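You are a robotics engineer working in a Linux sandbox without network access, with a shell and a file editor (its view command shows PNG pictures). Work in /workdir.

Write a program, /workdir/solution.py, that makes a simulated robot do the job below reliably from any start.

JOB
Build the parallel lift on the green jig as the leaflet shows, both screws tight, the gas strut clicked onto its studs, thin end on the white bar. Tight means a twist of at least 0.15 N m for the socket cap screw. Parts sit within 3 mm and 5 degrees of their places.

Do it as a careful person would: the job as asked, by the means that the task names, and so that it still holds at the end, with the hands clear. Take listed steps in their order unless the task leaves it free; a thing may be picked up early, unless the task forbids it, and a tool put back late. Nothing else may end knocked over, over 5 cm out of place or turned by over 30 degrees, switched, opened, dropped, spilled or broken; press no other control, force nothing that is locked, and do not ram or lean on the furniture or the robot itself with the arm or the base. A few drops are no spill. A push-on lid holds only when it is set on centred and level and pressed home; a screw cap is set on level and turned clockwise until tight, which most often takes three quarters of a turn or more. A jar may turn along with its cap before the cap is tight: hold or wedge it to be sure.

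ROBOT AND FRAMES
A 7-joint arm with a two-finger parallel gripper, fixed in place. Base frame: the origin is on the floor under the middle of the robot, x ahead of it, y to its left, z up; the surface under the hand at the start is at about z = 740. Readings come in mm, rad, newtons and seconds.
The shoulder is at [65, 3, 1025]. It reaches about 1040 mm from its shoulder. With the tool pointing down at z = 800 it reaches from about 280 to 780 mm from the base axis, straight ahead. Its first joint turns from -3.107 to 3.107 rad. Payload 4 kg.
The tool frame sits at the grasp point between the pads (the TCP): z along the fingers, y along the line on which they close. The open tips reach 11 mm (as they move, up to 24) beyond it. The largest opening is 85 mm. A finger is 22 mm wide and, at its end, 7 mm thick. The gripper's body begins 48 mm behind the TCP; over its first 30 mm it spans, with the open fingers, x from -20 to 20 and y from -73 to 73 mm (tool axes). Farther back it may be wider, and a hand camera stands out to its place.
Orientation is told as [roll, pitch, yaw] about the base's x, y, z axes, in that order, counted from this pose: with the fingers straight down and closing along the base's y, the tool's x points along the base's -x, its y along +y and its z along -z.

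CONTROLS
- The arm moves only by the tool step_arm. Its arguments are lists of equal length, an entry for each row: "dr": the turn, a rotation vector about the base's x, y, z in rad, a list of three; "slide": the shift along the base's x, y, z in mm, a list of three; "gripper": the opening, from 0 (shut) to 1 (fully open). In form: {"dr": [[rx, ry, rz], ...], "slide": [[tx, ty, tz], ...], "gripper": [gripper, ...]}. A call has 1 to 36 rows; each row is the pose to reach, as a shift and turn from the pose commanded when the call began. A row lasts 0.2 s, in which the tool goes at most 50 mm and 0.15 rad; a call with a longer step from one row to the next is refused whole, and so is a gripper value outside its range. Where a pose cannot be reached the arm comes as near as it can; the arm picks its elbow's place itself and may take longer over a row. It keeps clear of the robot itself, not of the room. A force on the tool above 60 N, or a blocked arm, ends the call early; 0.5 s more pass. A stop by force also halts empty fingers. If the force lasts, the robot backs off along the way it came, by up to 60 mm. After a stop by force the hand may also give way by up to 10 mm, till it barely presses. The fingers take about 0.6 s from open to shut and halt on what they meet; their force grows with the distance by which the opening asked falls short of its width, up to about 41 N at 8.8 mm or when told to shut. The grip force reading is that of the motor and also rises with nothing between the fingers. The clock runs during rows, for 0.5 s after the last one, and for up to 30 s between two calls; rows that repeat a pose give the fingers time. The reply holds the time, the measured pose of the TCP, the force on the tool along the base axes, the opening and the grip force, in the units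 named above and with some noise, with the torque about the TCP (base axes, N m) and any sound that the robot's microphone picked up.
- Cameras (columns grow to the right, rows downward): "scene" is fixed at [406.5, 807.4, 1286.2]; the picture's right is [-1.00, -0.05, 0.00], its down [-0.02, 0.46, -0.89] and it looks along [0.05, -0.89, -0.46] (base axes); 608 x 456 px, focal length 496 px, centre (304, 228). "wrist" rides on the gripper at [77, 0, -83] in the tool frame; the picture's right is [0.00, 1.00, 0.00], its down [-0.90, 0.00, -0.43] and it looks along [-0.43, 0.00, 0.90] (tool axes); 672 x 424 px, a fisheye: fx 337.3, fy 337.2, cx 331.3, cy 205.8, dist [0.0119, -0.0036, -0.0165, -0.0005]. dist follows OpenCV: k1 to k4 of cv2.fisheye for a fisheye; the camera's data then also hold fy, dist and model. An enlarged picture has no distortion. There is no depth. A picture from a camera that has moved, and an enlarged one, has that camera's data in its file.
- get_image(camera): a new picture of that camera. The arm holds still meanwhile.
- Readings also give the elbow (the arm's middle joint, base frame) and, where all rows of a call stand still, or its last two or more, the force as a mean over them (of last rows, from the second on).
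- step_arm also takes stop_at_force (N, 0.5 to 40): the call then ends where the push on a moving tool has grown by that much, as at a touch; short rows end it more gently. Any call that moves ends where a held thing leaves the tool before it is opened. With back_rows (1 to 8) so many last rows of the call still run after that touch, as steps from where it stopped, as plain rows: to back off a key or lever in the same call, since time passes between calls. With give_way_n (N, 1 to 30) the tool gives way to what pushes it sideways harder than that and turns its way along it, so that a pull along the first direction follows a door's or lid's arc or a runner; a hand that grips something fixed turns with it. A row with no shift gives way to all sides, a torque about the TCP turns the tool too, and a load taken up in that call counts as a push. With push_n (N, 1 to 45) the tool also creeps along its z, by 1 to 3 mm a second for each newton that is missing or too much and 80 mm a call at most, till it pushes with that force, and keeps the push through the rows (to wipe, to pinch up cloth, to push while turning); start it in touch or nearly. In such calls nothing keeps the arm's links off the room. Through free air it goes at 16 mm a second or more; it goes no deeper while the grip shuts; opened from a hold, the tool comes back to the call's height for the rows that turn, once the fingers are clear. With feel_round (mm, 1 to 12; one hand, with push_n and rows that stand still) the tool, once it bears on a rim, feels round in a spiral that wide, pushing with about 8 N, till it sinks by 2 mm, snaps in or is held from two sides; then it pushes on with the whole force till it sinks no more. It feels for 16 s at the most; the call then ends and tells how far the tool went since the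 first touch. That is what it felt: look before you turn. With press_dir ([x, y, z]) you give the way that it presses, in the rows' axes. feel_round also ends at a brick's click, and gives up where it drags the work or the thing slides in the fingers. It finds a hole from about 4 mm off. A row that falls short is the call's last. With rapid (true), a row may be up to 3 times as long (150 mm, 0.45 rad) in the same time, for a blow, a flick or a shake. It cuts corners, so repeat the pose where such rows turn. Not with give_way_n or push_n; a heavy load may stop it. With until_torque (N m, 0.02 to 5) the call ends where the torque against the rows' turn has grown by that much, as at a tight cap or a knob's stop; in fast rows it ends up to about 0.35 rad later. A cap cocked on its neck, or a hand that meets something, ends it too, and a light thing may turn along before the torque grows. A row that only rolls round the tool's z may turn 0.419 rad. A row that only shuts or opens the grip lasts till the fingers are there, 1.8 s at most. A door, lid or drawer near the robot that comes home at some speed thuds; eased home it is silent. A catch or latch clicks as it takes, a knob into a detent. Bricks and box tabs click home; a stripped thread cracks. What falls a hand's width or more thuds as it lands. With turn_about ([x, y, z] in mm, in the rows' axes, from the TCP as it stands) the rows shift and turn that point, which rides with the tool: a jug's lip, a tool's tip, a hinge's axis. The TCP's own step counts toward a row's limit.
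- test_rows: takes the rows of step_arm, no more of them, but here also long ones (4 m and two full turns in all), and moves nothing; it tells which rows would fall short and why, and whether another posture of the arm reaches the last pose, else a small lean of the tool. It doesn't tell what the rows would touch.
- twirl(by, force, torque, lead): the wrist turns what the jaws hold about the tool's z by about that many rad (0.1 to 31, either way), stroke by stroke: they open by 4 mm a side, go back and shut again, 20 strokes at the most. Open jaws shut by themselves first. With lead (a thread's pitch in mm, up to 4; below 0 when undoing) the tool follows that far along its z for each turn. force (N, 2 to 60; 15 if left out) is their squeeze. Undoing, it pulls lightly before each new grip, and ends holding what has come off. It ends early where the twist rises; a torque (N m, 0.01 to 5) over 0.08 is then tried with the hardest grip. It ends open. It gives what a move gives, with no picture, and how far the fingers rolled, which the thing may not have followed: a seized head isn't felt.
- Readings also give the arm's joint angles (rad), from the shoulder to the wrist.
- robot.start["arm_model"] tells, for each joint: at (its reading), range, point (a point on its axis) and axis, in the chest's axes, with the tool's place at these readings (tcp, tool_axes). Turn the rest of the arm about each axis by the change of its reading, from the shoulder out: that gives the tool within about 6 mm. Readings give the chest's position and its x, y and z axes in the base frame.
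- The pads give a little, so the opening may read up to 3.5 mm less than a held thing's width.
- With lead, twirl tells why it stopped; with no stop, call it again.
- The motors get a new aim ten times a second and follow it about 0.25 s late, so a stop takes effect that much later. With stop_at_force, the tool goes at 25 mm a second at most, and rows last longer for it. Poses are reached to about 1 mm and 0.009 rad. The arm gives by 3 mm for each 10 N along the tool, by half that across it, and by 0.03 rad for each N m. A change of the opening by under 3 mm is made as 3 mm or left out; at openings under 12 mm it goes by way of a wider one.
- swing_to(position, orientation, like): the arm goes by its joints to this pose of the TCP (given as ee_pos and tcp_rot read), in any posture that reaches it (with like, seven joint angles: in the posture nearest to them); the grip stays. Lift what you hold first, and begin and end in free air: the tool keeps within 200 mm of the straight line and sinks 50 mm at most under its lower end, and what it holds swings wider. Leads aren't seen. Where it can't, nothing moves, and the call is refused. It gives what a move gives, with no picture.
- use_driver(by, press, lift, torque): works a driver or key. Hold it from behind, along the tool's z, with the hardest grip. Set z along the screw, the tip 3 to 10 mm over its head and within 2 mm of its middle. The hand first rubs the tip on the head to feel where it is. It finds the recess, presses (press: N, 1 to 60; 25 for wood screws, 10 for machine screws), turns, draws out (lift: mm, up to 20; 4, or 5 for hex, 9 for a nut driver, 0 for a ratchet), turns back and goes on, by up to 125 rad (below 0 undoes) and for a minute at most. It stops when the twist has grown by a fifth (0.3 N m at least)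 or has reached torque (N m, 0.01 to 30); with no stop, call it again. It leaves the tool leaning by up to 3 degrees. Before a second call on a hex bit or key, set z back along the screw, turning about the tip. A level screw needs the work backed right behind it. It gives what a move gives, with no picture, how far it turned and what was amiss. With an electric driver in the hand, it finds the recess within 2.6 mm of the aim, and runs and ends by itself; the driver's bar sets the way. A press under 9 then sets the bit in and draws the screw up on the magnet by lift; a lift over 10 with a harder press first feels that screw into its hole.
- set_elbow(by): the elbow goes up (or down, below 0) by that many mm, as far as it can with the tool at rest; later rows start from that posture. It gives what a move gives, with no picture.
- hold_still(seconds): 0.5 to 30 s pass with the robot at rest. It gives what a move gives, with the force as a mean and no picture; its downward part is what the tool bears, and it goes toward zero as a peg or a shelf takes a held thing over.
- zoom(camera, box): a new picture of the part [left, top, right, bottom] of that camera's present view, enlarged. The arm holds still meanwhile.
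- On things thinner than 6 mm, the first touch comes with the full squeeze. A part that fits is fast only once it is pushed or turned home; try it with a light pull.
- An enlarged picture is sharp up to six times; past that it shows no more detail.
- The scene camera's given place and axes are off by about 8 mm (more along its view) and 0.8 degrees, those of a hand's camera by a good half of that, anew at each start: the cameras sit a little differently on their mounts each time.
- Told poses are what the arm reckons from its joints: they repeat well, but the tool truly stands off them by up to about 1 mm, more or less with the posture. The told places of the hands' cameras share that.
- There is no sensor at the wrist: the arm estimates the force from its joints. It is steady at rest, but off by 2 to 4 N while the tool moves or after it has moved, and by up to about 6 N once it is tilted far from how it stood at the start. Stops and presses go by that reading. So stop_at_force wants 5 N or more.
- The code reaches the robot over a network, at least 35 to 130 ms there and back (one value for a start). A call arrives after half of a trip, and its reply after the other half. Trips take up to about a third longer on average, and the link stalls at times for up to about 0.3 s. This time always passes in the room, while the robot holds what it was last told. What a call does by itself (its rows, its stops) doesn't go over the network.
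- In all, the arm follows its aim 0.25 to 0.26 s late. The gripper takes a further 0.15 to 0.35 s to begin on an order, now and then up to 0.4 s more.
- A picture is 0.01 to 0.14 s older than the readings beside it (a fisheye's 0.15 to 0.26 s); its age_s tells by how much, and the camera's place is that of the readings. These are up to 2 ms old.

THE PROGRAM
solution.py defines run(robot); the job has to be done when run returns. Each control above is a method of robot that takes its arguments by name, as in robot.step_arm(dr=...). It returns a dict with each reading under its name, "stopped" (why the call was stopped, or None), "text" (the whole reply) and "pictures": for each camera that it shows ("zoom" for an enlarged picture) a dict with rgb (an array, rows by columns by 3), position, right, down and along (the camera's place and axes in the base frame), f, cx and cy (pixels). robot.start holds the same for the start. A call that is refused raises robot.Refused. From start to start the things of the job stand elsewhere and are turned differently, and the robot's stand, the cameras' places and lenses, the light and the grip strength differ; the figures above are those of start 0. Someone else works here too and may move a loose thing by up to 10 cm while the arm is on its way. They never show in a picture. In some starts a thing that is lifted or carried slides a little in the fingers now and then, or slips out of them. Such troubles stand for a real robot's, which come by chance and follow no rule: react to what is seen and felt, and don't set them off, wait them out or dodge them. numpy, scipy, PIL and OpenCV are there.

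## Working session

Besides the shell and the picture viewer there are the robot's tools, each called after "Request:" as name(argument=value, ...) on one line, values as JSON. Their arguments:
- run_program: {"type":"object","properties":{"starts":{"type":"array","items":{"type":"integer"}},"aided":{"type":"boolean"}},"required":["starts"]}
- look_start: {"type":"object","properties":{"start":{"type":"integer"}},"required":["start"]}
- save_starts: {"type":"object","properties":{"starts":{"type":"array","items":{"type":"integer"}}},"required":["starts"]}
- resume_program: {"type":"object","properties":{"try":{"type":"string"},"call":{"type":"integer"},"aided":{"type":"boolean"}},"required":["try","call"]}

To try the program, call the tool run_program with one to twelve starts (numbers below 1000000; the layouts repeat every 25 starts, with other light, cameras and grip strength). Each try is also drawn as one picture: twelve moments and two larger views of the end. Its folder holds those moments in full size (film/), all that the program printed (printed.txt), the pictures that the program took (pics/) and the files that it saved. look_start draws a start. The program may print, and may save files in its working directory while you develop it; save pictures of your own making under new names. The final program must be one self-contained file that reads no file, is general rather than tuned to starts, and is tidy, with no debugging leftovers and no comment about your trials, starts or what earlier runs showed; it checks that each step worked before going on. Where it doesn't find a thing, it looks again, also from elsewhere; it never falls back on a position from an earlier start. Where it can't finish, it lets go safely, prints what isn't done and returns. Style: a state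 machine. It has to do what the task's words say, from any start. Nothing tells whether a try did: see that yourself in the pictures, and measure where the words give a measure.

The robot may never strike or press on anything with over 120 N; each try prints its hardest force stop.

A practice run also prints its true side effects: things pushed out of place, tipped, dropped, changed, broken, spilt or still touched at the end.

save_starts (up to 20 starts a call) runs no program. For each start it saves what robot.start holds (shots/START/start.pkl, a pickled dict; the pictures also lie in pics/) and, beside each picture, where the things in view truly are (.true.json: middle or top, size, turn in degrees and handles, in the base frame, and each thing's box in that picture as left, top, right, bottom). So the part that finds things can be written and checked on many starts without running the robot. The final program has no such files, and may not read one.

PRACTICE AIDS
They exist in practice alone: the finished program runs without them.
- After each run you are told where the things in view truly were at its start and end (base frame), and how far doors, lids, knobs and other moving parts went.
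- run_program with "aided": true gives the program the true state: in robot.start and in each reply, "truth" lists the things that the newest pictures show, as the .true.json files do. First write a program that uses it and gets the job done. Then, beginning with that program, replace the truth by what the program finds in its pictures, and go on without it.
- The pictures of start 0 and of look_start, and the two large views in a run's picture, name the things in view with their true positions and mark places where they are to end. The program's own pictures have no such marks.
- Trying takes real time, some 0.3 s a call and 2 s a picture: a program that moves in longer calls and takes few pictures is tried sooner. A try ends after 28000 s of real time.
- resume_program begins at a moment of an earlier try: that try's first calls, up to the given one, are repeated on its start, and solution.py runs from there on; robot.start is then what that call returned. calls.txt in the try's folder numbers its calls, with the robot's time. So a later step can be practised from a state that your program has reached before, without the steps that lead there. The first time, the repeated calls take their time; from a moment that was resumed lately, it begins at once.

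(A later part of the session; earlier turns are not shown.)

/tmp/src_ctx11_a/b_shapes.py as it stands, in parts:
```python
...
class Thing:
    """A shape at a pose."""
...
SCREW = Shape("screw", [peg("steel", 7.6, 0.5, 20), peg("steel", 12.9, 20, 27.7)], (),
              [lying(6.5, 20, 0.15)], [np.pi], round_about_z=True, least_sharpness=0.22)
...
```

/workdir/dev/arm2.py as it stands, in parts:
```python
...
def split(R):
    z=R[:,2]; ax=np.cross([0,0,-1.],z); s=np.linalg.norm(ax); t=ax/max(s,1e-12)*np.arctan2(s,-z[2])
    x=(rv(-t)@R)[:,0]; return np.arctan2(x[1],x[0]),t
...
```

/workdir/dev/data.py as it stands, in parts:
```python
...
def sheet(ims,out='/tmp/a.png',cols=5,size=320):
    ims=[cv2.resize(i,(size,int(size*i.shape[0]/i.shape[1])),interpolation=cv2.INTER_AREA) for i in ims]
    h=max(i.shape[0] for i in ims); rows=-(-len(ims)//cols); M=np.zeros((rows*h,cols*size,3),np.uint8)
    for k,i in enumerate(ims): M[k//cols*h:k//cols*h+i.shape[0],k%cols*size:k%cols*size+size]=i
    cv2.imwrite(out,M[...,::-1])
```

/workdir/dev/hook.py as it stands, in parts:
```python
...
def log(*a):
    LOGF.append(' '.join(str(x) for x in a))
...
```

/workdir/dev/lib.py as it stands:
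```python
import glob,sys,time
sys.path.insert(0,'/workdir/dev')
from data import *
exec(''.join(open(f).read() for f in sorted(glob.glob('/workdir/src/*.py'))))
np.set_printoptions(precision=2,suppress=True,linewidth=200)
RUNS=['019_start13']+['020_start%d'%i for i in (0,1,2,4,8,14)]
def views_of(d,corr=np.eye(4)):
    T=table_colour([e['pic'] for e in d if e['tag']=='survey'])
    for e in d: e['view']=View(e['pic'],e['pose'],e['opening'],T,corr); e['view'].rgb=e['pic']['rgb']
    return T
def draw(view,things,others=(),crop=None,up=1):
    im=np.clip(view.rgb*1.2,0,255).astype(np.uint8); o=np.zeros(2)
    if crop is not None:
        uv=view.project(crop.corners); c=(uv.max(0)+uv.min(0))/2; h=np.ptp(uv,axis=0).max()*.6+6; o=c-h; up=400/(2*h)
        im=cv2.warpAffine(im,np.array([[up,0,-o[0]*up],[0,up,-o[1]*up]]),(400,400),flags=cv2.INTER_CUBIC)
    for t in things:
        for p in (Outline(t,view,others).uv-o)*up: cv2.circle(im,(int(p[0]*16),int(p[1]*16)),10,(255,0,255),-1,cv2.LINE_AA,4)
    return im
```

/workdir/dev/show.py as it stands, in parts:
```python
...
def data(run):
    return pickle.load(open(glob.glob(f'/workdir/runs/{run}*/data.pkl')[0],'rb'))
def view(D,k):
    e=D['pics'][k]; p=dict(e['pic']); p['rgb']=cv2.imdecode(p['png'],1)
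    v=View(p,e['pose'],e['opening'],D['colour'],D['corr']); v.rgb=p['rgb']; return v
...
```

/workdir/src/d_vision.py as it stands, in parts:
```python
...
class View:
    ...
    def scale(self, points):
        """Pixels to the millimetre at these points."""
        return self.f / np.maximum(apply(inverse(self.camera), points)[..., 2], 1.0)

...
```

Request:
run_program(starts=[130,155,109,110,111,112], aided=true)

```text
start 130: the program ran to its end; ended at 1711 s after 943 calls; force stops 1, the hardest at 60 N; side effects: none; picture: runs/056_start130/film.png
truly, at the start (base frame, mm): ground pivot dowel middle [412.0, 359.0, 769.0], turned -83.0 degrees; flanged bush middle [657.0, 138.0, 753.0], turned -97.0 degrees; ground pivot dowel middle [418.0, 309.0, 769.0], turned -83.0 degrees; flanged bush middle [437.0, 138.0, 753.0], turned -170.0 degrees; ground pivot dowel middle [424.0, 259.0, 769.0], turned -83.0 degrees; flanged bush middle [398.0, 80.0, 753.0], turned -18.0 degrees; ground pivot dowel middle [430.0, 210.0, 769.0], turned -83.0 degrees; flanged bush middle [731.0, -98.0, 753.0], turned 162.0 degrees; plain lift bar middle [430.0, -133.0, 750.0], turned -93.0 degrees; studded lift bar middle [579.0, 236.0, 760.0], turned -97.0 degrees; lift side plate middle [586.0, -407.0, 760.0], turned -21.0 degrees; lift side plate middle [653.0, -432.0, 760.0], turned -21.0 degrees; socket cap screw middle [504.0, -416.0, 745.0], turned 109.0 degrees; socket cap screw middle [761.0, -293.0, 745.0], turned -6.0 degrees; short gas strut middle [831.0, -414.0, 749.0], turned 74.0 degrees
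truly, at the end (base frame, mm): ground pivot dowel middle [678.0, 24.0, 773.0], turned -127.0 degrees; ground pivot dowel middle [588.0, 25.0, 773.0], turned -127.0 degrees; ground pivot dowel middle [512.0, -224.0, 773.0], turned -148.0 degrees; ground pivot dowel middle [602.0, -224.0, 773.0], turned -128.0 degrees; plain lift bar middle [550.0, -100.0, 770.0], turned 73.0 degrees; studded lift bar middle [640.0, -100.0, 780.0], turned -107.0 degrees; lift side plate middle [633.0, 24.0, 790.0], turned 90.0 degrees; lift side plate middle [557.0, -224.0, 790.0], turned 89.0 degrees; socket cap screw middle [633.0, 24.0, 788.0], turned 120.0 degrees; socket cap screw middle [557.0, -224.0, 788.0], turned -126.0 degrees; short gas strut middle [618.0, -95.0, 800.0], turned -90.0 degrees
take: the bush has been moved
aim: the arm did not get where it was sent (stopped in row 7: the held thing left the tool; the commanded pose is now the measured one)
aim: the arm did not get where it was sent (stopped in row 5: the held thing left the tool; the commanded pose is now the measured one)
The lift is built.
VERDICT all in place

start 155: the program ran to its end; ended at 1499 s after 879 calls; force stops 0; side effects: none; picture: runs/056_start155/film.png
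truly, at the start (base frame, mm): ground pivot dowel middle [412.0, 359.0, 769.0], turned -83.0 degrees; flanged bush middle [657.0, 138.0, 753.0], turned -97.0 degrees; ground pivot dowel middle [418.0, 309.0, 769.0], turned -83.0 degrees; flanged bush middle [437.0, 138.0, 753.0], turned -170.0 degrees; ground pivot dowel middle [424.0, 259.0, 769.0], turned -83.0 degrees; flanged bush middle [398.0, 80.0, 753.0], turned -18.0 degrees; ground pivot dowel middle [430.0, 210.0, 769.0], turned -83.0 degrees; flanged bush middle [731.0, -98.0, 753.0], turned 162.0 degrees; plain lift bar middle [430.0, -133.0, 750.0], turned -93.0 degrees; studded lift bar middle [579.0, 236.0, 760.0], turned -97.0 degrees; lift side plate middle [586.0, -407.0, 760.0], turned -21.0 degrees; lift side plate middle [653.0, -432.0, 760.0], turned -21.0 degrees; socket cap screw middle [504.0, -416.0, 745.0], turned 109.0 degrees; socket cap screw middle [761.0, -293.0, 745.0], turned -6.0 degrees; short gas strut middle [831.0, -414.0, 749.0], turned 74.0 degrees; t-handle hex key middle [419.0, -479.0, 795.0], turned -97.0 degrees
truly, at the end (base frame, mm): ground pivot dowel middle [678.0, 24.0, 773.0], turned -127.0 degrees; ground pivot dowel middle [588.0, 24.0, 773.0], turned -128.0 degrees; ground pivot dowel middle [512.0, -224.0, 773.0], turned -150.0 degrees; ground pivot dowel middle [602.0, -224.0, 773.0], turned -127.0 degrees; plain lift bar middle [550.0, -100.0, 770.0], turned 73.0 degrees; studded lift bar middle [640.0, -100.0, 780.0], turned -107.0 degrees; lift side plate middle [633.0, 24.0, 790.0], turned 91.0 degrees; lift side plate middle [558.0, -224.0, 790.0], turned 90.0 degrees; socket cap screw middle [633.0, 24.0, 788.0], turned 124.0 degrees; socket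 cap screw middle [557.0, -224.0, 788.0], turned -120.0 degrees; short gas strut middle [618.0, -95.0, 800.0], turned -90.0 degrees
The lift is built.
VERDICT all in place

start 109: the program ran to its end; ended at 1426 s after 906 calls; force stops 0; side effects: none; picture: runs/056_start109/film.png
truly, at the start (base frame, mm): ground pivot dowel middle [437.0, 420.0, 769.0], turned -90.0 degrees; flanged bush middle [597.0, 229.0, 753.0], turned -129.0 degrees; ground pivot dowel middle [437.0, 370.0, 769.0], turned -90.0 degrees; flanged bush middle [606.0, 379.0, 753.0], turned -62.0 degrees; ground pivot dowel middle [437.0, 320.0, 769.0], turned -90.0 degrees; flanged bush middle [583.0, 492.0, 753.0], turned -49.0 degrees; ground pivot dowel middle [437.0, 270.0, 769.0], turned -90.0 degrees; flanged bush middle [482.0, 206.0, 753.0], turned 33.0 degrees; plain lift bar middle [402.0, -24.0, 750.0], turned 87.0 degrees; studded lift bar middle [664.0, 391.0, 760.0], turned -87.0 degrees; lift side plate middle [535.0, -323.0, 760.0], turned 6.0 degrees; lift side plate middle [606.0, -316.0, 760.0], turned 6.0 degrees; socket cap screw middle [669.0, -204.0, 745.0], turned -75.0 degrees; socket cap screw middle [474.0, -200.0, 745.0], turned -100.0 degrees; short gas strut middle [774.0, -361.0, 749.0], turned 86.0 degrees; pin and bush board middle [465.0, 345.0, 747.0], turned -90.0 degrees
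truly, at the end (base frame, mm): ground pivot dowel middle [602.0, -124.0, 773.0], turned -157.0 degrees; ground pivot dowel middle [512.0, -125.0, 773.0], turned -158.0 degrees; plain lift bar middle [550.0, 0.0, 770.0], turned -107.0 degrees; studded lift bar middle [640.0, 0.0, 780.0], turned -107.0 degrees; lift side plate middle [632.0, 124.0, 790.0], turned 90.0 degrees; lift side plate middle [557.0, -124.0, 790.0], turned 90.0 degrees; socket cap screw middle [669.0, -204.0, 745.0], turned -75.0 degrees; socket cap screw middle [474.0, -200.0, 745.0], turned -100.0 degrees; short gas strut middle [774.0, -361.0, 749.0], turned 86.0 degrees; side plate rest middle [570.0, -319.0, 748.0], turned -84.0 degrees; lift leaflet middle [834.0, 5.0, 873.0], turned -93.0 degrees; screw and key board middle [422.0, -365.0, 751.0], turned -89.0 degrees; t-handle hex key middle [423.0, -415.0, 795.0], turned -89.0 degrees
take: the screw has been moved
take: the screw has been moved
take: the screw has been moved
take: the screw has been moved
take: the screw has been moved
take: the screw has been moved
take: the screw has been moved
take: the screw has been moved
take: the screw has been moved
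Not done: screw 1, screw 2, strut
VERDICT ['screw 1 off [  35. -328.  -43.] yaw 0 tilt 81', 'screw 2 off [-84. -76. -43.] yaw 0 tilt 81', 'strut off [ 155. -366.  -51.] yaw 176 tilt 0']

start 110: the program ran to its end; ended at 1488 s after 847 calls; force stops 0; side effects: none; picture: runs/056_start110/film.png
truly, at the start (base frame, mm): ground pivot dowel middle [456.0, 417.0, 769.0], turned -94.0 degrees; flanged bush middle [497.0, 187.0, 753.0], turned 135.0 degrees; ground pivot dowel middle [452.0, 367.0, 769.0], turned -94.0 degrees; flanged bush middle [695.0, 133.0, 753.0], turned 17.0 degrees; ground pivot dowel middle [449.0, 317.0, 769.0], turned -94.0 degrees; flanged bush middle [406.0, 187.0, 753.0], turned -24.0 degrees; ground pivot dowel middle [445.0, 267.0, 769.0], turned -94.0 degrees; flanged bush middle [449.0, -1.0, 753.0], turned -10.0 degrees; plain lift bar middle [380.0, -15.0, 750.0], turned 97.0 degrees; studded lift bar middle [637.0, 312.0, 760.0], turned -111.0 degrees; lift side plate middle [539.0, -350.0, 760.0], turned 0.0 degrees; lift side plate middle [611.0, -350.0, 760.0], turned 0.0 degrees; socket cap screw middle [665.0, -285.0, 745.0], turned 151.0 degrees; socket cap screw middle [418.0, -239.0, 745.0], turned 151.0 degrees; short gas strut middle [731.0, -290.0, 749.0], turned -102.0 degrees; pin and bush board middle [478.0, 340.0, 747.0], turned -94.0 degrees
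truly, at the end (base frame, mm): ground pivot dowel middle [678.0, 75.0, 773.0], turned -140.0 degrees; ground pivot dowel middle [588.0, 74.0, 773.0], turned -140.0 degrees; ground pivot dowel middle [602.0, -174.0, 773.0], turned -162.0 degrees; ground pivot dowel middle [512.0, -174.0, 773.0], turned -163.0 degrees; plain lift bar middle [550.0, -50.0, 770.0], turned -107.0 degrees; studded lift bar middle [640.0, -50.0, 780.0], turned -107.0 degrees; lift side plate middle [633.0, 75.0, 790.0], turned 90.0 degrees; lift side plate middle [557.0, -174.0, 790.0], turned 90.0 degrees; socket cap screw middle [633.0, 74.0, 788.0], turned 89.0 degrees; socket cap screw middle [557.0, -174.0, 788.0], turned 34.0 degrees; short gas strut middle [618.0, -45.0, 800.0], turned -90.0 degrees; t-handle hex key middle [415.0, -423.0, 795.0], turned -95.0 degrees; side plate rest middle [575.0, -350.0, 748.0], turned -90.0 degrees; screw and key board middle [419.0, -373.0, 751.0], turned -95.0 degrees
The lift is built.
VERDICT all in place

start 111: the program ran to its end; ended at 1824 s after 1075 calls; force stops 0; side effects: none; picture: runs/056_start111/film.png
truly, at the start (base frame, mm): ground pivot dowel middle [448.0, 118.0, 769.0], turned -90.0 degrees; flanged bush middle [453.0, -116.0, 753.0], turned -164.0 degrees; ground pivot dowel middle [448.0, 68.0, 769.0], turned -90.0 degrees; flanged bush middle [435.0, 165.0, 753.0], turned 44.0 degrees; ground pivot dowel middle [448.0, 18.0, 769.0], turned -90.0 degrees; flanged bush middle [603.0, 149.0, 753.0], turned -120.0 degrees; ground pivot dowel middle [448.0, -32.0, 769.0], turned -90.0 degrees; flanged bush middle [376.0, -227.0, 753.0], turned 66.0 degrees; plain lift bar middle [433.0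, -294.0, 750.0], turned -86.0 degrees; studded lift bar middle [734.0, 67.0, 760.0], turned -64.0 degrees; lift side plate middle [534.0, -646.0, 760.0], turned 9.0 degrees; lift side plate middle [605.0, -635.0, 760.0], turned 9.0 degrees; socket cap screw middle [518.0, -500.0, 745.0], turned 134.0 degrees; socket cap screw middle [447.0, -484.0, 745.0], turned -61.0 degrees; short gas strut middle [798.0, -578.0, 749.0], turned -168.0 degrees; t-handle hex key middle [431.0, -681.0, 795.0], turned -80.0 degrees
truly, at the end (base frame, mm): ground pivot dowel middle [602.0, -424.0, 773.0], turned -158.0 degrees; ground pivot dowel middle [512.0, -424.0, 773.0], turned -135.0 degrees; ground pivot dowel middle [678.0, -176.0, 773.0], turned -112.0 degrees; ground pivot dowel middle [588.0, -176.0, 773.0], turned -112.0 degrees; plain lift bar middle [550.0, -299.0, 770.0], turned -107.0 degrees; studded lift bar middle [640.0, -300.0, 780.0], turned -107.0 degrees; lift side plate middle [633.0, -175.0, 790.0], turned 90.0 degrees; lift side plate middle [557.0, -424.0, 790.0], turned 90.0 degrees; socket cap screw middle [557.0, -424.0, 788.0], turned 35.0 degrees; socket cap screw middle [633.0, -176.0, 788.0], turned 64.0 degrees; short gas strut middle [618.0, -295.0, 800.0], turned -90.0 degrees; pin and bush board middle [476.0, 44.0, 747.0], turned -90.0 degrees
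aim: the arm did not get where it was sent (stopped in row 5: the held thing left the tool; the commanded pose is now the measured one)
aim: the arm did not get where it was sent (stopped in row 1: the held thing left the tool; the commanded pose is now the measured one)
The lift is built.
VERDICT all in place

start 112: the program ran to its end; ended at 1470 s after 899 calls; force stops 1, the hardest at 60 N; side effects: none; picture: runs/056_start112/film.png
truly, at the start (base frame, mm): ground pivot dowel middle [498.0, 259.0, 769.0], turned -87.0 degrees; flanged bush middle [667.0, 249.0, 753.0], turned -72.0 degrees; ground pivot dowel middle [501.0, 209.0, 769.0], turned -87.0 degrees; flanged bush middle [519.0, 45.0, 753.0], turned -104.0 degrees; ground pivot dowel middle [503.0, 159.0, 769.0], turned -87.0 degrees; flanged bush middle [508.0, 402.0, 753.0], turned 89.0 degrees; ground pivot dowel middle [506.0, 109.0, 769.0], turned -87.0 degrees; flanged bush middle [440.0, 97.0, 753.0], turned -162.0 degrees; plain lift bar middle [446.0, -133.0, 750.0], turned -85.0 degrees; studded lift bar middle [745.0, 186.0, 760.0], turned -100.0 degrees; lift side plate middle [571.0, -443.0, 760.0], turned 6.0 degrees; lift side plate middle [643.0, -435.0, 760.0], turned 6.0 degrees; socket cap screw middle [480.0, -316.0, 745.0], turned 86.0 degrees; socket cap screw middle [729.0, -353.0, 745.0], turned 11.0 degrees; short gas strut middle [759.0, -517.0, 749.0], turned -98.0 degrees
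truly, at the end (base frame, mm): ground pivot dowel middle [652.0, -275.0, 773.0], turned -131.0 degrees; ground pivot dowel middle [638.0, -26.0, 773.0], turned -109.0 degrees; ground pivot dowel middle [728.0, -26.0, 773.0], turned -109.0 degrees; ground pivot dowel middle [562.0, -275.0, 773.0], turned -131.0 degrees; plain lift bar middle [599.0, -151.0, 770.0], turned 73.0 degrees; studded lift bar middle [690.0, -150.0, 780.0], turned -107.0 degrees; lift side plate middle [682.0, -26.0, 790.0], turned 90.0 degrees; lift side plate middle [606.0, -275.0, 790.0], turned 90.0 degrees; socket cap screw middle [683.0, -26.0, 788.0], turned 120.0 degrees; socket cap screw middle [607.0, -274.0, 788.0], turned 44.0 degrees; short gas strut middle [668.0, -145.0, 800.0], turned -90.0 degrees; pin and bush board middle [530.0, 186.0, 747.0], turned -87.0 degrees
The lift is built.
VERDICT all in place
```

```bash
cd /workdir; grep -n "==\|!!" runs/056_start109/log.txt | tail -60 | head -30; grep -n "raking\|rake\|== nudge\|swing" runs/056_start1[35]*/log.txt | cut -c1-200
```

```text
1191:== take screw 1 after call 663
1196:!! take Trouble('the screw has been moved')
1197:== recover screw 1 after call 665
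1199:== survey screw 1 after call 666
1221:== find_parts screw 1 after call 687
1244:== choose screw 1 after call 687
1248:== inspect screw 1 after call 688
1264:== take screw 1 after call 694
1269:!! take Trouble('the screw has been moved')
1270:== recover screw 1 after call 696
1272:== survey screw 1 after call 697
1293:== find_parts screw 1 after call 717
1316:== choose screw 1 after call 717
1319:== inspect screw 1 after call 717
1335:== take screw 1 after call 723
1340:!! take Trouble('the screw has been moved')
1341:== recover screw 1 after call 725
1343:== survey screw 1 after call 726
1364:== find_parts screw 1 after call 746
1387:== choose screw 1 after call 746
1390:== inspect screw 1 after call 746
1406:== take screw 1 after call 752
1411:!! take Trouble('the screw has been moved')
1412:== recover screw 1 after call 754
1414:== survey screw 1 after call 755
1436:== find_parts screw 1 after call 776
1459:== choose screw 1 after call 776
1463:== inspect screw 1 after call 777
1479:== take screw 1 after call 783
1484:!! take Trouble('the screw has been moved')
runs/056_start130/log.txt:2:   #1 swing_to n0  pos [ 525.4    0.4 1112.7] F [ 1.1  0.2 -0.6] w 85.1 j [ 0.07  0.05  0.07  1.69 -0.01  0.96  0.  ]  
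runs/056_start130/log.txt:1596:== nudge strut after call 852
runs/056_start130/log.txt:1612:   #867 swing_to n0  pos [222.  324.4 995.6] F [-1.3 -1.2 -0.7] w 85.1 j [ 1.06 -0.04 -0.04  2.15 -0.01  0.68  0.02]  
runs/056_start155/log.txt:2:   #1 swing_to n0  pos [ 526.1   -0.1 1112.2] F [ 0.5  0.7 -0.9] w 85.3 j [-0.01  0.06 -0.01  1.68 -0.    0.96  0.  ]  
runs/056_start155/log.txt:1402:== nudge strut after call 781
runs/056_start155/log.txt:1417:   #795 swing_to n0  pos [221.1 323.5 994.8] F [ 0.7 -0.5  0.2] w 85.3 j [ 1.05 -0.04 -0.05  2.15 -0.01  0.67  0.02]  
```

```bash
cd /workdir; L=runs/056_start109/log.txt; n=$(grep -n "!! take" $L | head -1 | cut -d: -f1); sed -n $((n-22)),$((n+1))p $L | cut -c1-230; echo ...; sed -n 1244,1269p $L | cut -c1-230; echo ...; sed -n 1459,1484p $L | cut -c1-230;  cat dev/show.py
```

```text
   #654 step_arm n1  pos [ 558.1 -124.5  823.3] F [ 0.1 -0.1 -0.1] w 0.0 j [-0.21  0.72  0.06  1.57 -0.05  0.85  0.04]  
   #655 step_arm n1  pos [ 558.4 -124.6  820.5] F [1.1 0.2 0.2] w 0.0 j [-0.21  0.72  0.06  1.57 -0.05  0.84  0.04]  
   #656 step_arm n1  pos [ 558.1 -124.5  818.3] F [0.5 0.1 0.7] w 0.0 j [-0.21  0.73  0.06  1.58 -0.05  0.84  0.04]  
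   #657 step_arm n1  pos [ 558.1 -124.5  818.3] F [-1.3  0.4  5.8] w 0.0 j [-0.21  0.73  0.06  1.58 -0.05  0.84  0.04]  
   #658 step_arm n1  pos [ 558.  -124.5  818.3] F [-0.5  0.1  8.8] w 0.0 j [-0.21  0.73  0.06  1.58 -0.05  0.83  0.04]  
   #659 step_arm n1  pos [ 558.  -124.4  818.3] F [-0.3 -0.1 13.4] w 0.0 j [-0.21  0.73  0.06  1.58 -0.05  0.83  0.04]  
   #660 step_arm n1  pos [ 558.  -124.4  818.4] F [0.2 0.1 2.8] w 0.0 j [-0.21  0.73  0.06  1.58 -0.05  0.84  0.04]  
   #661 step_arm n1  pos [ 557.9 -124.6  829.4] F [-0.3  0.5 -0.1] w 0.0 j [-0.21  0.71  0.06  1.57 -0.05  0.87  0.04]  
   PUSHED proud 0.30
== choose plate 2 after call 661
   move screw [ 670.07 -203.94  745.95] final cost 0.0+0.2+4.4 open 27 27 from [648.86  -0.3  765.73   1.16  -0.     0.  ] to [584.22   0.24 810.53  -1.42  -1.4   -0.21]
   cpu 5 s
== inspect screw 1 after call 661
   #662 step_arm n14  pos [ 632.8 -246.3  863.8] F [ 0.2 -0.2 -0.4] w 26.8 j [-0.5   0.92 -0.21  1.02  0.18  1.22  1.16]  
   #663 zoom pic70
      fit r7.0 f- screw [ 670.24 -204.21  745.95] yaw 48.7 sc 0.65 sh 0.19 wk 0.00 share 1.00 moved [ 0.17 -0.27  0.  ] turn 0.4 pics [70]
   move screw [ 670.22 -204.2   745.95] final cost 0.0+0.2+4.4 open 27 27 from [649.19  -0.3  765.73   1.15   0.    -0.  ] to [584.22   0.24 810.53  -1.42  -1.4   -0.21]
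== take screw 1 after call 663
   #664 step_arm n8  pos [ 679.8 -193.3  799.8] F [-0.2  0.2  0.3] w 26.8 j [-0.38  1.05 -0.2   0.96  0.18  1.15  1.06]  
   #665 zoom pic71
      fit r3.0 f3 screw [ 669.43 -203.49  745.95] yaw 44.8 sc 0.71 sh 0.15 wk 0.00 share 1.00 moved [-0.79  0.71  0.  ] turn 3.8 pics [70, 71]
      fit r0.5 f- screw [ 669.69 -203.8   745.95] yaw 47.3 sc 0.69 sh 0.13 wk 0.00 share 1.00 moved [ 0.26 -0.31  0.  ] turn 2.4 pics [71]
!! take Trouble('the screw has been moved')
== recover screw 1 after call 665
...
== choose screw 1 after call 687
   #688 set_elbow n0 {'by': 200} pos [ 501.7 -446.1 1067.3] F [-0.3  1.5  0.2] w 85.1 j [-0.54  0.36  0.36  1.56 -0.27  0.61  0.22]  
   move screw [ 669.27 -204.3   745.95] final cost 0.0+0.2+4.4 open 27 27 from [648.8   -0.3  765.73   1.11  -0.     0.  ] to [584.22   0.24 810.53  -1.42  -1.4   -0.21]
   cpu 5 s
== inspect screw 1 after call 688
   #689 step_arm n22  pos [ 630.5 -245.1  862.9] F [-0.3 -0.7  0.7] w 26.8 j [-0.43  0.9  -0.04  1.04  0.03  1.2   1.2 ]  
   #690 zoom pic82
      fit r7.0 f- screw [ 670.14 -203.91  745.95] yaw 48.5 sc 0.66 sh 0.19 wk 0.00 share 1.00 moved [0.86 0.39 0.  ] turn 2.1 pics [82]
   #691 step_arm n20  pos [ 614.  -235.4  830.2] F [-2.4  1.1  0.7] w 26.8 j [-0.8   0.87 -0.17  1.46 -0.68  0.83  0.76]  
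   #692 zoom pic83
   #693 step_arm n17  pos [ 645.5 -138.5  830.4] F [ 0.2 -0.6  0.4] w 26.8 j [ 0.46  0.96  0.72  1.49  0.06  0.71 -0.29]  
   #694 zoom pic84
      fit r7.0 f5 screw [ 669.96 -203.77  744.83] yaw 47.6 sc 0.71 sh 0.18 wk 0.02 share 1.00 moved [-0.17  0.14 -1.13] turn 1.5 pics [82, 83, 84]
      fit r2.3 f5 screw [ 669.98 -203.79  744.84] yaw 47.7 sc 0.71 sh 0.18 wk 0.02 share 1.00 moved [ 0.01 -0.02  0.01] turn 0.2 pics [82, 83, 84]
      fit r7.0 f5 screw [ 669.97 -203.8   744.87] yaw 47.6 sc 0.71 sh 0.18 wk 0.02 share 1.00 moved [-0.16  0.11 -0.84] turn 1.1 pics [82, 83, 84]
      fit r2.3 f5 screw [ 669.97 -203.77  744.8 ] yaw 47.6 sc 0.71 sh 0.18 wk 0.02 share 1.00 moved [-0.01  0.03 -0.07] turn 0.1 pics [82, 83, 84]
      fit r7.0 f5 screw [ 676.17 -197.44  756.71] yaw -164.6 sc 0.38 sh 0.11 wk 0.09 share 1.00 moved [ 1.24 -0.73  2.96] turn 5.3 pics [82, 83, 84]
      fit r2.3 f5 screw [ 676.11 -197.56  756.57] yaw -170.0 sc 0.41 sh 0.12 wk 0.09 share 1.00 moved [-0.07 -0.12 -0.15] turn 0.5 pics [82, 83, 84]
      fit r2.0 f- screw [ 669.72 -204.43  745.95] yaw 47.3 sc 0.67 sh 0.16 wk 0.00 share 1.00 moved [-0.24 -0.66  0.  ] turn 0.3 pics [82, 83, 84]
   move screw [ 669.72 -204.43  745.95] final cost 0.0+0.2+4.4 open 27 27 from [649.08  -0.3  765.73   1.13   0.     0.  ] to [584.22   0.24 810.53  -1.42  -1.4   -0.21]
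== take screw 1 after call 694
   #695 step_arm n19  pos [ 679.5 -194.4  800.1] F [-1.2  1.   0. ] w 26.8 j [-0.28  1.04  0.05  0.96 -0.04  1.15  1.15]  
   #696 zoom pic85
      fit r3.0 f3 screw [ 670.08 -203.88  745.95] yaw 48.0 sc 0.68 sh 0.13 wk 0.00 share 1.00 moved [0.36 0.56 0.  ] turn 0.7 pics [82, 83, 84, 85]
      fit r0.5 f- screw [ 669.74 -203.77  745.95] yaw 47.1 sc 0.68 sh 0.13 wk 0.00 share 1.00 moved [-0.34  0.11  0.  ] turn 0.9 pics [85]
!! take Trouble('the screw has been moved')
...
== choose screw 1 after call 776
   #777 set_elbow n0 {'by': 200} pos [ 501.8 -445.7 1068. ] F [-0.7  1.  -0.3] w 85.1 j [-0.41  0.38  0.54  1.57 -0.4   0.63  0.32]  
   move screw [ 669.23 -203.85  745.95] final cost 0.0+0.2+4.4 open 27 27 from [648.66  -0.3  765.73   1.11   0.     0.  ] to [584.22   0.24 810.53  -1.42  -1.4   -0.21]
   cpu 5 s
== inspect screw 1 after call 777
   #778 step_arm n23  pos [ 630.5 -245.   862.5] F [-0.2 -1.1  0.5] w 26.8 j [-0.35  0.9   0.13  1.05 -0.12  1.21  1.28]  
   #779 zoom pic124
      fit r7.0 f- screw [ 670.07 -203.85  745.95] yaw 48.7 sc 0.66 sh 0.19 wk 0.00 share 1.00 moved [ 0.84 -0.    0.  ] turn 2.4 pics [124]
   #780 step_arm n20  pos [ 613.5 -234.8  830.4] F [-1.5  0.2  0.5] w 26.8 j [-0.7   0.86  0.01  1.46 -0.82  0.9   0.86]  
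   #781 zoom pic125
   #782 step_arm n17  pos [ 645.4 -137.8  830.4] F [-0.4 -0.1  0.1] w 26.8 j [ 0.51  1.    0.84  1.49 -0.1   0.7  -0.18]  
   #783 zoom pic126
      fit r7.0 f5 screw [ 669.97 -203.81  744.27] yaw 48.0 sc 0.70 sh 0.17 wk 0.03 share 1.00 moved [-0.09  0.03 -1.68] turn 1.8 pics [124, 125, 126]
      fit r2.3 f5 screw [ 669.96 -203.81  744.26] yaw 48.0 sc 0.70 sh 0.17 wk 0.03 share 1.00 moved [-0.01 -0.   -0.01] turn 0.0 pics [124, 125, 126]
      fit r7.0 f5 screw [ 669.97 -203.81  744.28] yaw 48.0 sc 0.70 sh 0.17 wk 0.03 share 1.00 moved [-0.09  0.03 -1.42] turn 1.6 pics [124, 125, 126]
      fit r2.3 f5 screw [ 669.96 -203.81  744.28] yaw 48.0 sc 0.70 sh 0.17 wk 0.03 share 1.00 moved [-0.01 -0.   -0.01] turn 0.0 pics [124, 125, 126]
      fit r7.0 f5 screw [ 675.86 -197.21  756.64] yaw -130.4 sc 0.41 sh 0.11 wk 0.07 share 1.00 moved [ 1.   -0.57  2.89] turn 4.1 pics [124, 125, 126]
      fit r2.3 f5 screw [ 675.93 -197.22  756.81] yaw -135.9 sc 0.41 sh 0.11 wk 0.07 share 1.00 moved [ 0.07 -0.01  0.17] turn 0.4 pics [124, 125, 126]
      fit r2.0 f- screw [ 670.12 -204.37  745.95] yaw 47.2 sc 0.62 sh 0.16 wk 0.00 share 1.00 moved [ 0.16 -0.55  0.  ] turn 0.8 pics [124, 125, 126]
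   move screw [ 670.12 -204.37  745.95] final cost 0.0+0.2+4.4 open 27 27 from [649.45  -0.3  765.73   1.13   0.     0.  ] to [584.22   0.24 810.53  -1.42  -1.4   -0.21]
== take screw 1 after call 783
   #784 step_arm n19  pos [ 679.6 -194.3  800. ] F [-0.3  0.1  0.1] w 26.8 j [-0.24  1.04  0.17  0.96 -0.15  1.15  1.21]  
   #785 zoom pic127
      fit r3.0 f3 screw [ 670.14 -204.35  745.95] yaw 47.4 sc 0.61 sh 0.14 wk 0.00 share 1.00 moved [0.03 0.02 0.  ] turn 0.1 pics [124, 125, 126, 127]
      fit r0.5 f- screw [ 669.71 -203.78  745.95] yaw 47.2 sc 0.68 sh 0.13 wk 0.00 share 1.00 moved [-0.44  0.56  0.  ] turn 0.2 pics [127]
!! take Trouble('the screw has been moved')
"""show.py RUN pic pic ...: pictures with the last fit that used each drawn in"""
from lib import *
SH={s.name: s for s in (JIG, DOWEL, BUSH, SCREW, PLAIN_BAR, WHITE_BAR, PLATE, STRUT, DOWEL_BOARD, PLATE_REST, KEY_BOARD, KEY, LEAFLET)}
def data(run):
    return pickle.load(open(glob.glob(f'/workdir/runs/{run}*/data.pkl')[0],'rb'))
def view(D,k):
    e=D['pics'][k]; p=dict(e['pic']); p['rgb']=cv2.imdecode(p['png'],1)
    v=View(p,e['pose'],e['opening'],D['colour'],D['corr']); v.rgb=p['rgb']; return v
if __name__=='__main__':
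    D=data(sys.argv[1]); ims=[]
    for k in map(int,sys.argv[2:]):
        v=view(D,k); F={f[0]:f for f in D['fits'] if k in f[3] and f[0] in SH}
        ims.append(draw(v,[Thing(SH[f[0]],f[2]) for f in F.values()]))
    sheet(ims,cols=min(len(ims),3),size=440)
```

```bash
cd /workdir/dev; python - <<'EOF'
from show import *
D=data('056_start109'); ims=[]
for k in (70,71,83):
    v=view(D,k); F=[f for f in D['fits'] if k in f[3] and f[0]=='screw']
    ims.append(draw(v,[])); 
for k in (70,71,83):
    v=view(D,k); F=[f for f in D['fits'] if k in f[3] and f[0]=='screw']
    ims.append(draw(v,[Thing(SCREW,F[0][2])])); print(v.size, v.scale(F[0][2][:3,3]))
sheet(ims,cols=3,size=400)
print([ (t['name'],t['centre'],t['yaw'],t['tilt']) for t in D['pics'][70]['truth'] if 'screw' in t['name']])
print(D['colour'])
EOF
```

```text
[672 672] 7.444620922176974
[672 672] 12.267294255679836
[672 672] 8.354168860555966
[('socket cap screw', [669.0, -204.0, 745.0], -75.0, 81), ('socket cap screw', [474.0, -200.0, 745.0], -100.0, 81)]
[4.97 0.34 0.1 ]
```

View /tmp/a.png

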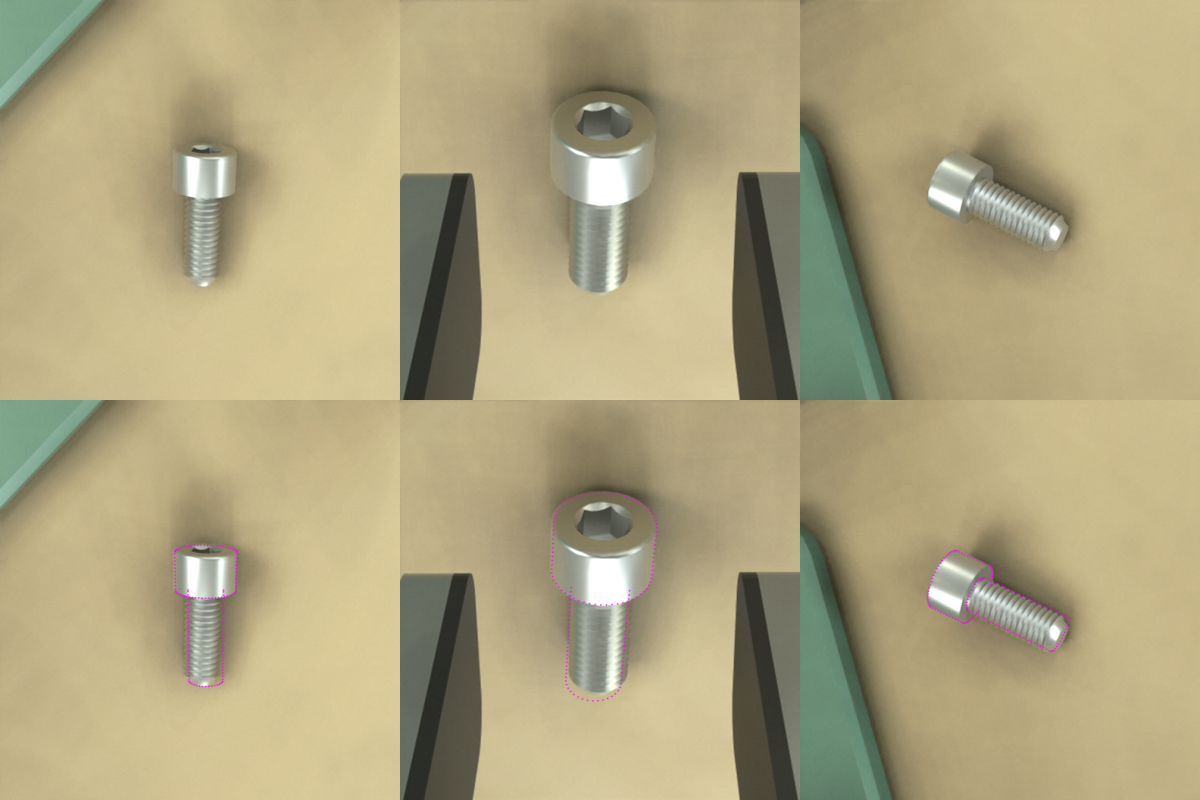

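```bash
cd /workdir; python - <<'EOF'
import glob,re,collections,numpy as np
ok=collections.defaultdict(list); bad=[]
for f in sorted(glob.glob('runs/0[3-5]*/log.txt')):
    L=open(f).read().split('\n')
    for i,l in enumerate(L):
        m=re.match(r'\s+fit r0.5 f- (.*?) \[(.*?)\] yaw .* sc ([\d.]+) sh ([-\d.]+) wk .* share ([\d.]+)',l)
        if m:
            moved='has been moved' in L[i+1]
            if moved: bad.append((f[5:-8],m[1],float(m[3]),float(m[4]),float(m[5])))
            else: ok[m[1]].append((float(m[3]),float(m[4]),float(m[5]),f[5:-8]))
for k,v in ok.items():
    a=np.array([x[:3] for x in v]); print(k,len(v),'score pct',np.percentile(a[:,0],[0,2,10,50]).round(2),'sharp',np.percentile(a[:,1],[0,2,10,50]).round(2))
    print('    lowest',sorted(v,key=lambda x:x[1])[:5])
for b in bad: print(b)
EOF
```

```text
dowel 328 score pct [0.27 0.28 0.28 0.34] sharp [0.22 0.25 0.32 0.39]
    lowest [(0.87, 0.22, 1.0, '038_start27'), (0.62, 0.23, 1.0, '034_start10'), (0.43, 0.23, 1.0, '038_start27'), (0.64, 0.24, 1.0, '034_start9'), (0.71, 0.24, 1.0, '036_start33')]
plain bar 74 score pct [0.66 0.72 0.84 0.89] sharp [0.35 0.46 0.51 0.61]
    lowest [(0.8, 0.35, 0.3, '036_start31'), (0.66, 0.46, 0.33, '038_start63'), (0.67, 0.47, 0.34, '033_start13'), (0.89, 0.47, 0.31, '034_start19'), (0.89, 0.49, 0.32, '034_start5')]
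white bar 79 score pct [0.58 0.7  0.86 0.88] sharp [0.33 0.35 0.43 0.5 ]
    lowest [(0.89, 0.33, 0.35, '038_start27'), (0.86, 0.33, 0.34, '038_start65'), (0.88, 0.36, 0.29, '036_start41'), (0.88, 0.37, 0.33, '033_start17'), (0.89, 0.38, 0.33, '056_start155')]
bush 289 score pct [0.4  0.63 0.74 0.76] sharp [0.16 0.29 0.39 0.45]
    lowest [(0.4, 0.16, 1.0, '043_start64'), (0.81, 0.27, 1.0, '035_start41'), (0.79, 0.27, 1.0, '036_start26'), (0.79, 0.28, 1.0, '038_start63'), (0.77, 0.28, 1.0, '043_start64')]
plate 129 score pct [0.26 0.47 0.58 0.72] sharp [0.38 0.42 0.56 0.61]
    lowest [(0.33, 0.38, 0.66, '035_start33'), (0.43, 0.38, 0.86, '036_start41'), (0.66, 0.41, 0.87, '036_start28'), (0.59, 0.43, 1.0, '036_start31'), (0.26, 0.43, 0.7, '036_start37')]
screw 203 score pct [0.09 0.15 0.61 0.71] sharp [0.14 0.15 0.16 0.19]
    lowest [(0.7, 0.14, 1.0, '035_start41'), (0.68, 0.14, 1.0, '038_start61'), (0.61, 0.14, 1.0, '051_start21'), (0.62, 0.14, 1.0, '051_start21'), (0.68, 0.15, 1.0, '034_start5')]
strut 86 score pct [0.37 0.48 0.64 0.78] sharp [0.22 0.24 0.26 0.34]
    lowest [(0.68, 0.22, 0.2, '036_start33'), (0.74, 0.23, 0.23, '036_start37'), (0.78, 0.24, 0.57, '036_start37'), (0.76, 0.25, 0.57, '036_start37'), (0.37, 0.25, 0.57, '036_start37')]
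('033_start14', 'screw', 0.12, 0.16, 1.0)
('033_start14', 'screw', 0.12, 0.16, 1.0)
('033_start14', 'screw', 0.12, 0.16, 1.0)
('033_start14', 'screw', 0.12, 0.18, 1.0)
('033_start14', 'screw', 0.12, 0.17, 1.0)
('033_start14', 'screw', 0.12, 0.16, 1.0)
('033_start14', 'screw', 0.13, 0.16, 1.0)
('033_start14', 'screw', 0.12, 0.16, 1.0)
('033_start14', 'screw', 0.12, 0.17, 1.0)
('034_start1', 'bush', 0.93, 0.23, 0.94)
('034_start10', 'dowel', 0.11, 0.08, 0.91)
('034_start14', 'dowel', 0.01, 0.03, 1.0)
('034_start19', 'plain bar', 0.0, 0.03, 0.31)
('035_start28', 'bush', 0.0, 0.04, 1.0)
('035_start41', 'bush', 0.0, 0.02, 1.0)
('035_start41', 'screw', 0.44, 0.21, 0.54)
('035_start41', 'screw', 0.39, 0.16, 0.53)
('036_start26', 'plain bar', 0.0, 0.03, 0.3)
('036_start26', 'plate', 0.54, 0.28, 1.0)
('036_start26', 'plate', 0.23, 0.09, 0.37)
('036_start28', 'plain bar', 0.0, 0.03, 0.32)
('036_start33', 'white bar', 0.01, 0.03, 0.36)
('036_start41', 'bush', 0.0, 0.02, 1.0)
('038_start53', 'bush', 0.0, 0.05, 1.0)
('038_start61', 'white bar', 0.0, 0.02, 0.36)
('038_start65', 'screw', 0.4, 0.12, 0.47)
('045_start21', 'bush', 0.0, 0.03, 1.0)
('051_start21', 'screw', 0.14, 0.1, 0.59)
('051_start21', 'screw', 0.17, 0.07, 0.21)
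('051_start21', 'screw', 0.21, 0.11, 1.0)
('055_start108', 'white bar', 0.03, 0.06, 0.33)
('056_start109', 'screw', 0.69, 0.13, 1.0)
('056_start109', 'screw', 0.68, 0.13, 1.0)
('056_start109', 'screw', 0.69, 0.13, 1.0)
('056_start109', 'screw', 0.68, 0.12, 1.0)
('056_start109', 'screw', 0.68, 0.13, 1.0)
('056_start109', 'screw', 0.68, 0.13, 1.0)
('056_start109', 'screw', 0.68, 0.13, 1.0)
('056_start109', 'screw', 0.68, 0.13, 1.0)
('056_start109', 'screw', 0.69, 0.13, 1.0)
('056_start130', 'bush', 0.0, 0.01, 1.0)
```

```bash
cd /workdir; python - <<'EOF'
import glob,re,collections,numpy as np
S=collections.defaultdict(list)
for f in sorted(glob.glob('runs/0[3-5]*/log.txt')):
    if f[5:8]<'033': continue
    L=open(f).read().split('\n'); st=None
    for i,l in enumerate(L):
        if l.startswith('=='): st=l.split()[1]; first=True
        m=re.match(r'\s+fit r([\d.]+) f(\S+) (.*?) \[(.*?)\] yaw .* sc ([\d.]+) sh ([-\d.]+) wk .* share ([\d.]+)',l)
        if m and ((st=='inspect' and first) or st in('aim','centre_bar','find_jig')):
            first=False; S[st,m[3],m[1]].append((float(m[5]),float(m[6]),float(m[7]),f[5:-8]))
for k,v in sorted(S.items()):
    a=np.array([x[:3] for x in v]); print(k,len(v),'score',np.percentile(a[:,0],[2,5,10,50]).round(2),'sharp',np.percentile(a[:,1],[2,5,10,50]).round(2))
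C=collections.Counter()
for f in sorted(glob.glob('runs/0[3-5]*/log.txt')):
    if f[5:8]<'037': continue
    for l in open(f):
        if l.startswith('!!'): C[f[5:-8],re.sub(r'\d','',l[3:70].strip())]+=1
for k,n in C.items():
    if n>1: print(k,n)
EOF
```

```text
('aim', 'bush', '0.5') 20 score [0.57 0.58 0.58 0.62] sharp [0.17 0.17 0.17 0.22]
('aim', 'bush', '5.0') 20 score [0.67 0.68 0.68 0.7 ] sharp [0.38 0.38 0.38 0.41]
('aim', 'dowel', '0.5') 24 score [0.02 0.07 0.23 0.36] sharp [0.12 0.15 0.19 0.24]
('aim', 'dowel', '4.0') 242 score [0.07 0.15 0.28 0.9 ] sharp [0.33 0.37 0.43 0.58]
('aim', 'dowel', '5.0') 24 score [0.02 0.06 0.18 0.35] sharp [0.22 0.25 0.33 0.4 ]
('aim', 'jig', '4.0') 371 score [0.39 0.42 0.48 0.81] sharp [0.3  0.33 0.34 0.43]
('aim', 'mark', '1.8') 486 score [0. 0. 0. 0.] sharp [0.43 0.46 0.49 0.57]
('aim', 'plain bar', '0.5') 5 score [0.55 0.56 0.57 0.6 ] sharp [0.15 0.16 0.16 0.27]
('aim', 'plain bar', '5.0') 5 score [0.56 0.56 0.57 0.6 ] sharp [0.31 0.32 0.32 0.35]
('aim', 'plate', '0.5') 10 score [0.44 0.44 0.44 0.52] sharp [0.16 0.19 0.24 0.3 ]
('aim', 'plate', '4.0') 115 score [0.15 0.17 0.2  0.35] sharp [0.29 0.3  0.31 0.38]
('aim', 'plate', '5.0') 10 score [0.42 0.42 0.44 0.57] sharp [0.42 0.43 0.44 0.48]
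('aim', 'screw', '0.5') 8 score [0.04 0.04 0.04 0.15] sharp [0.11 0.12 0.12 0.18]
('aim', 'screw', '5.0') 8 score [0.07 0.07 0.08 0.17] sharp [0.19 0.19 0.2  0.22]
('aim', 'strut', '0.5') 4 score [0.27 0.28 0.3  0.4 ] sharp [0.2  0.21 0.22 0.27]
('aim', 'strut', '5.0') 4 score [0.31 0.32 0.34 0.42] sharp [0.23 0.24 0.26 0.34]
('aim', 'white bar', '0.5') 5 score [0.54 0.54 0.55 0.57] sharp [0.13 0.14 0.15 0.27]
('aim', 'white bar', '5.0') 5 score [0.52 0.52 0.52 0.57] sharp [0.33 0.33 0.33 0.37]
('centre_bar', 'bush', '3.0') 8 score [0. 0. 0. 0.] sharp [0.14 0.14 0.14 0.14]
('centre_bar', 'dowel', '3.0') 372 score [0.12 0.22 0.73 0.9 ] sharp [0.41 0.44 0.48 0.57]
('centre_bar', 'plain bar', '4.5') 198 score [0.18 0.21 0.23 0.3 ] sharp [0.42 0.43 0.44 0.48]
('centre_bar', 'white bar', '4.5') 182 score [0.14 0.15 0.16 0.22] sharp [0.35 0.46 0.48 0.53]
('find_jig', 'jig', '25.0') 140 score [0.77 0.77 0.78 0.83] sharp [0.44 0.45 0.45 0.5 ]
('inspect', 'bush', '7.0') 333 score [0.42 0.49 0.62 0.84] sharp [0.19 0.24 0.29 0.63]
('inspect', 'dowel', '7.0') 317 score [0.47 0.79 0.83 0.94] sharp [0.18 0.24 0.29 0.54]
('inspect', 'plain bar', '7.0') 70 score [0.78 0.82 0.86 0.88] sharp [0.46 0.47 0.51 0.57]
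('inspect', 'plate', '7.0') 142 score [0.25 0.33 0.47 0.8 ] sharp [0.21 0.26 0.35 0.68]
('inspect', 'screw', '7.0') 244 score [0.2  0.22 0.4  0.74] sharp [0.12 0.13 0.17 0.22]
('inspect', 'strut', '7.0') 95 score [0.51 0.53 0.59 0.72] sharp [0.2  0.22 0.24 0.28]
('inspect', 'white bar', '7.0') 79 score [0.55 0.85 0.86 0.92] sharp [0.3  0.4  0.42 0.49]
('038_start27', "aim Trouble('the arm did not get where it was sent (stopped in row") 3
('038_start53', "aim Trouble('the arm did not get where it was sent (stopped in row") 2
('042_start56', "press_home Trouble('the dowel  is not home (-. mm off its height") 3
('042_start56', "aim Trouble('the arm did not get where it was sent (stopped in row") 3
('042_start58', "insert Trouble('the dowel  does not go in')") 2
('042_start58', "inspect Trouble('the screw cannot be reached')") 4
('042_start58', "inspect Trouble('the screw is not where it was seen')") 5
('042_start60', "centre_bar Trouble('the white bar is not seen on its dowels')") 8
('043_start64', "aim Trouble('the arm did not get where it was sent (stopped in row") 2
('043_start83', "aim Trouble('the arm did not get where it was sent (stopped in row") 2
('045_start20', "tighten Trouble('the screw  does not stand in its hole')") 2
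('051_start21', "insert Trouble('the screw  does not go in')") 5
('051_start21', "take Trouble('the screw has been moved')") 3
('051_start21', "lay_down Trouble('the arm did not get where it was sent (stopped in") 12
('051_start21', "take Trouble('the fingers did not get the screw')") 2
('052_start21', "insert Trouble('there is no free way')") 4
('053_start47', "inspect Trouble('the dowel is not where it was seen')") 2
('053_start69', "aim Trouble('the arm did not get where it was sent (stopped in row") 3
('055_start105', "survey Trouble('the arm did not get where it was sent (None)')") 9
('056_start109', "take Trouble('the screw has been moved')") 9
('056_start111', "aim Trouble('the arm did not get where it was sent (stopped in row") 2
('056_start130', "aim Trouble('the arm did not get where it was sent (stopped in row") 2
```

```bash
cd /workdir; python - <<'EOF'
import glob,re,collections,numpy as np
for f in sorted(glob.glob('runs/0[3-5]*/log.txt')):
    if f[5:8]<'033': continue
    L=open(f).read().split('\n'); st=None; out=[]
    for i,l in enumerate(L):
        if l.startswith('=='): st=l.split()[1]; first=True
        m=re.match(r'\s+fit r([\d.]+) f(\S+) (.*?) \[(.*?)\] yaw .* sc ([\d.]+) sh ([-\d.]+) wk .* share ([\d.]+)',l)
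        if m and st=='inspect' and first:
            first=False
            if m[3]=='screw' and (float(m[6])<0.175 or float(m[5])<0.35):
                nxt=next(x for x in L[i:] if x[:2] in('==','!!'))
                out.append((np.array(m[4].split(),float).round().astype(int).tolist(),m[5],m[6],nxt[:9]))
    if out: print(f[5:-8],out[:4],len(out))
EOF
```

```text
034_start5 [([674, -1, 800], '0.14', '0.10', '!! inspec')] 1
035_start31 [([722, -242, 752], '0.00', '0.03', '!! inspec')] 1
035_start41 [([666, -71, 798], '0.20', '0.11', '!! inspec'), ([686, -27, 807], '0.43', '0.13', '!! inspec'), ([683, -21, 810], '0.05', '0.07', '== take s'), ([683, -20, 810], '0.07', '0.07', '== take s')] 4
036_start33 [([926, -304, 745], '0.22', '0.13', '!! inspec'), ([682, -174, 766], '0.40', '0.12', '== take s'), ([521, -195, 745], '0.72', '0.17', '== take s')] 3
037_start25 [([437, -399, 745], '0.68', '0.17', '== take s')] 1
038_start65 [([559, -125, 792], '0.40', '0.13', '== take s')] 1
042_start58 [([865, 602, 745], '0.22', '0.15', '!! inspec'), ([444, 7, 745], '0.22', '0.13', '!! inspec'), ([980, -305, 745], '0.23', '0.16', '!! inspec'), ([865, 602, 745], '0.21', '0.15', '!! inspec')] 9
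043_start83 [([559, -299, 746], '0.71', '0.17', '== take s')] 1
051_start21 [([508, -178, 802], '0.29', '0.20', '== take s'), ([507, -175, 797], '0.21', '0.21', '== take s'), ([507, -174, 807], '0.20', '0.15', '== take s'), ([508, -175, 810], '0.17', '0.14', '== take s')] 5
053_start113 [([601, -112, 745], '0.60', '0.17', '== take s')] 1
055_start108 [([558, -298, 745], '0.66', '0.17', '== take s')] 1
```

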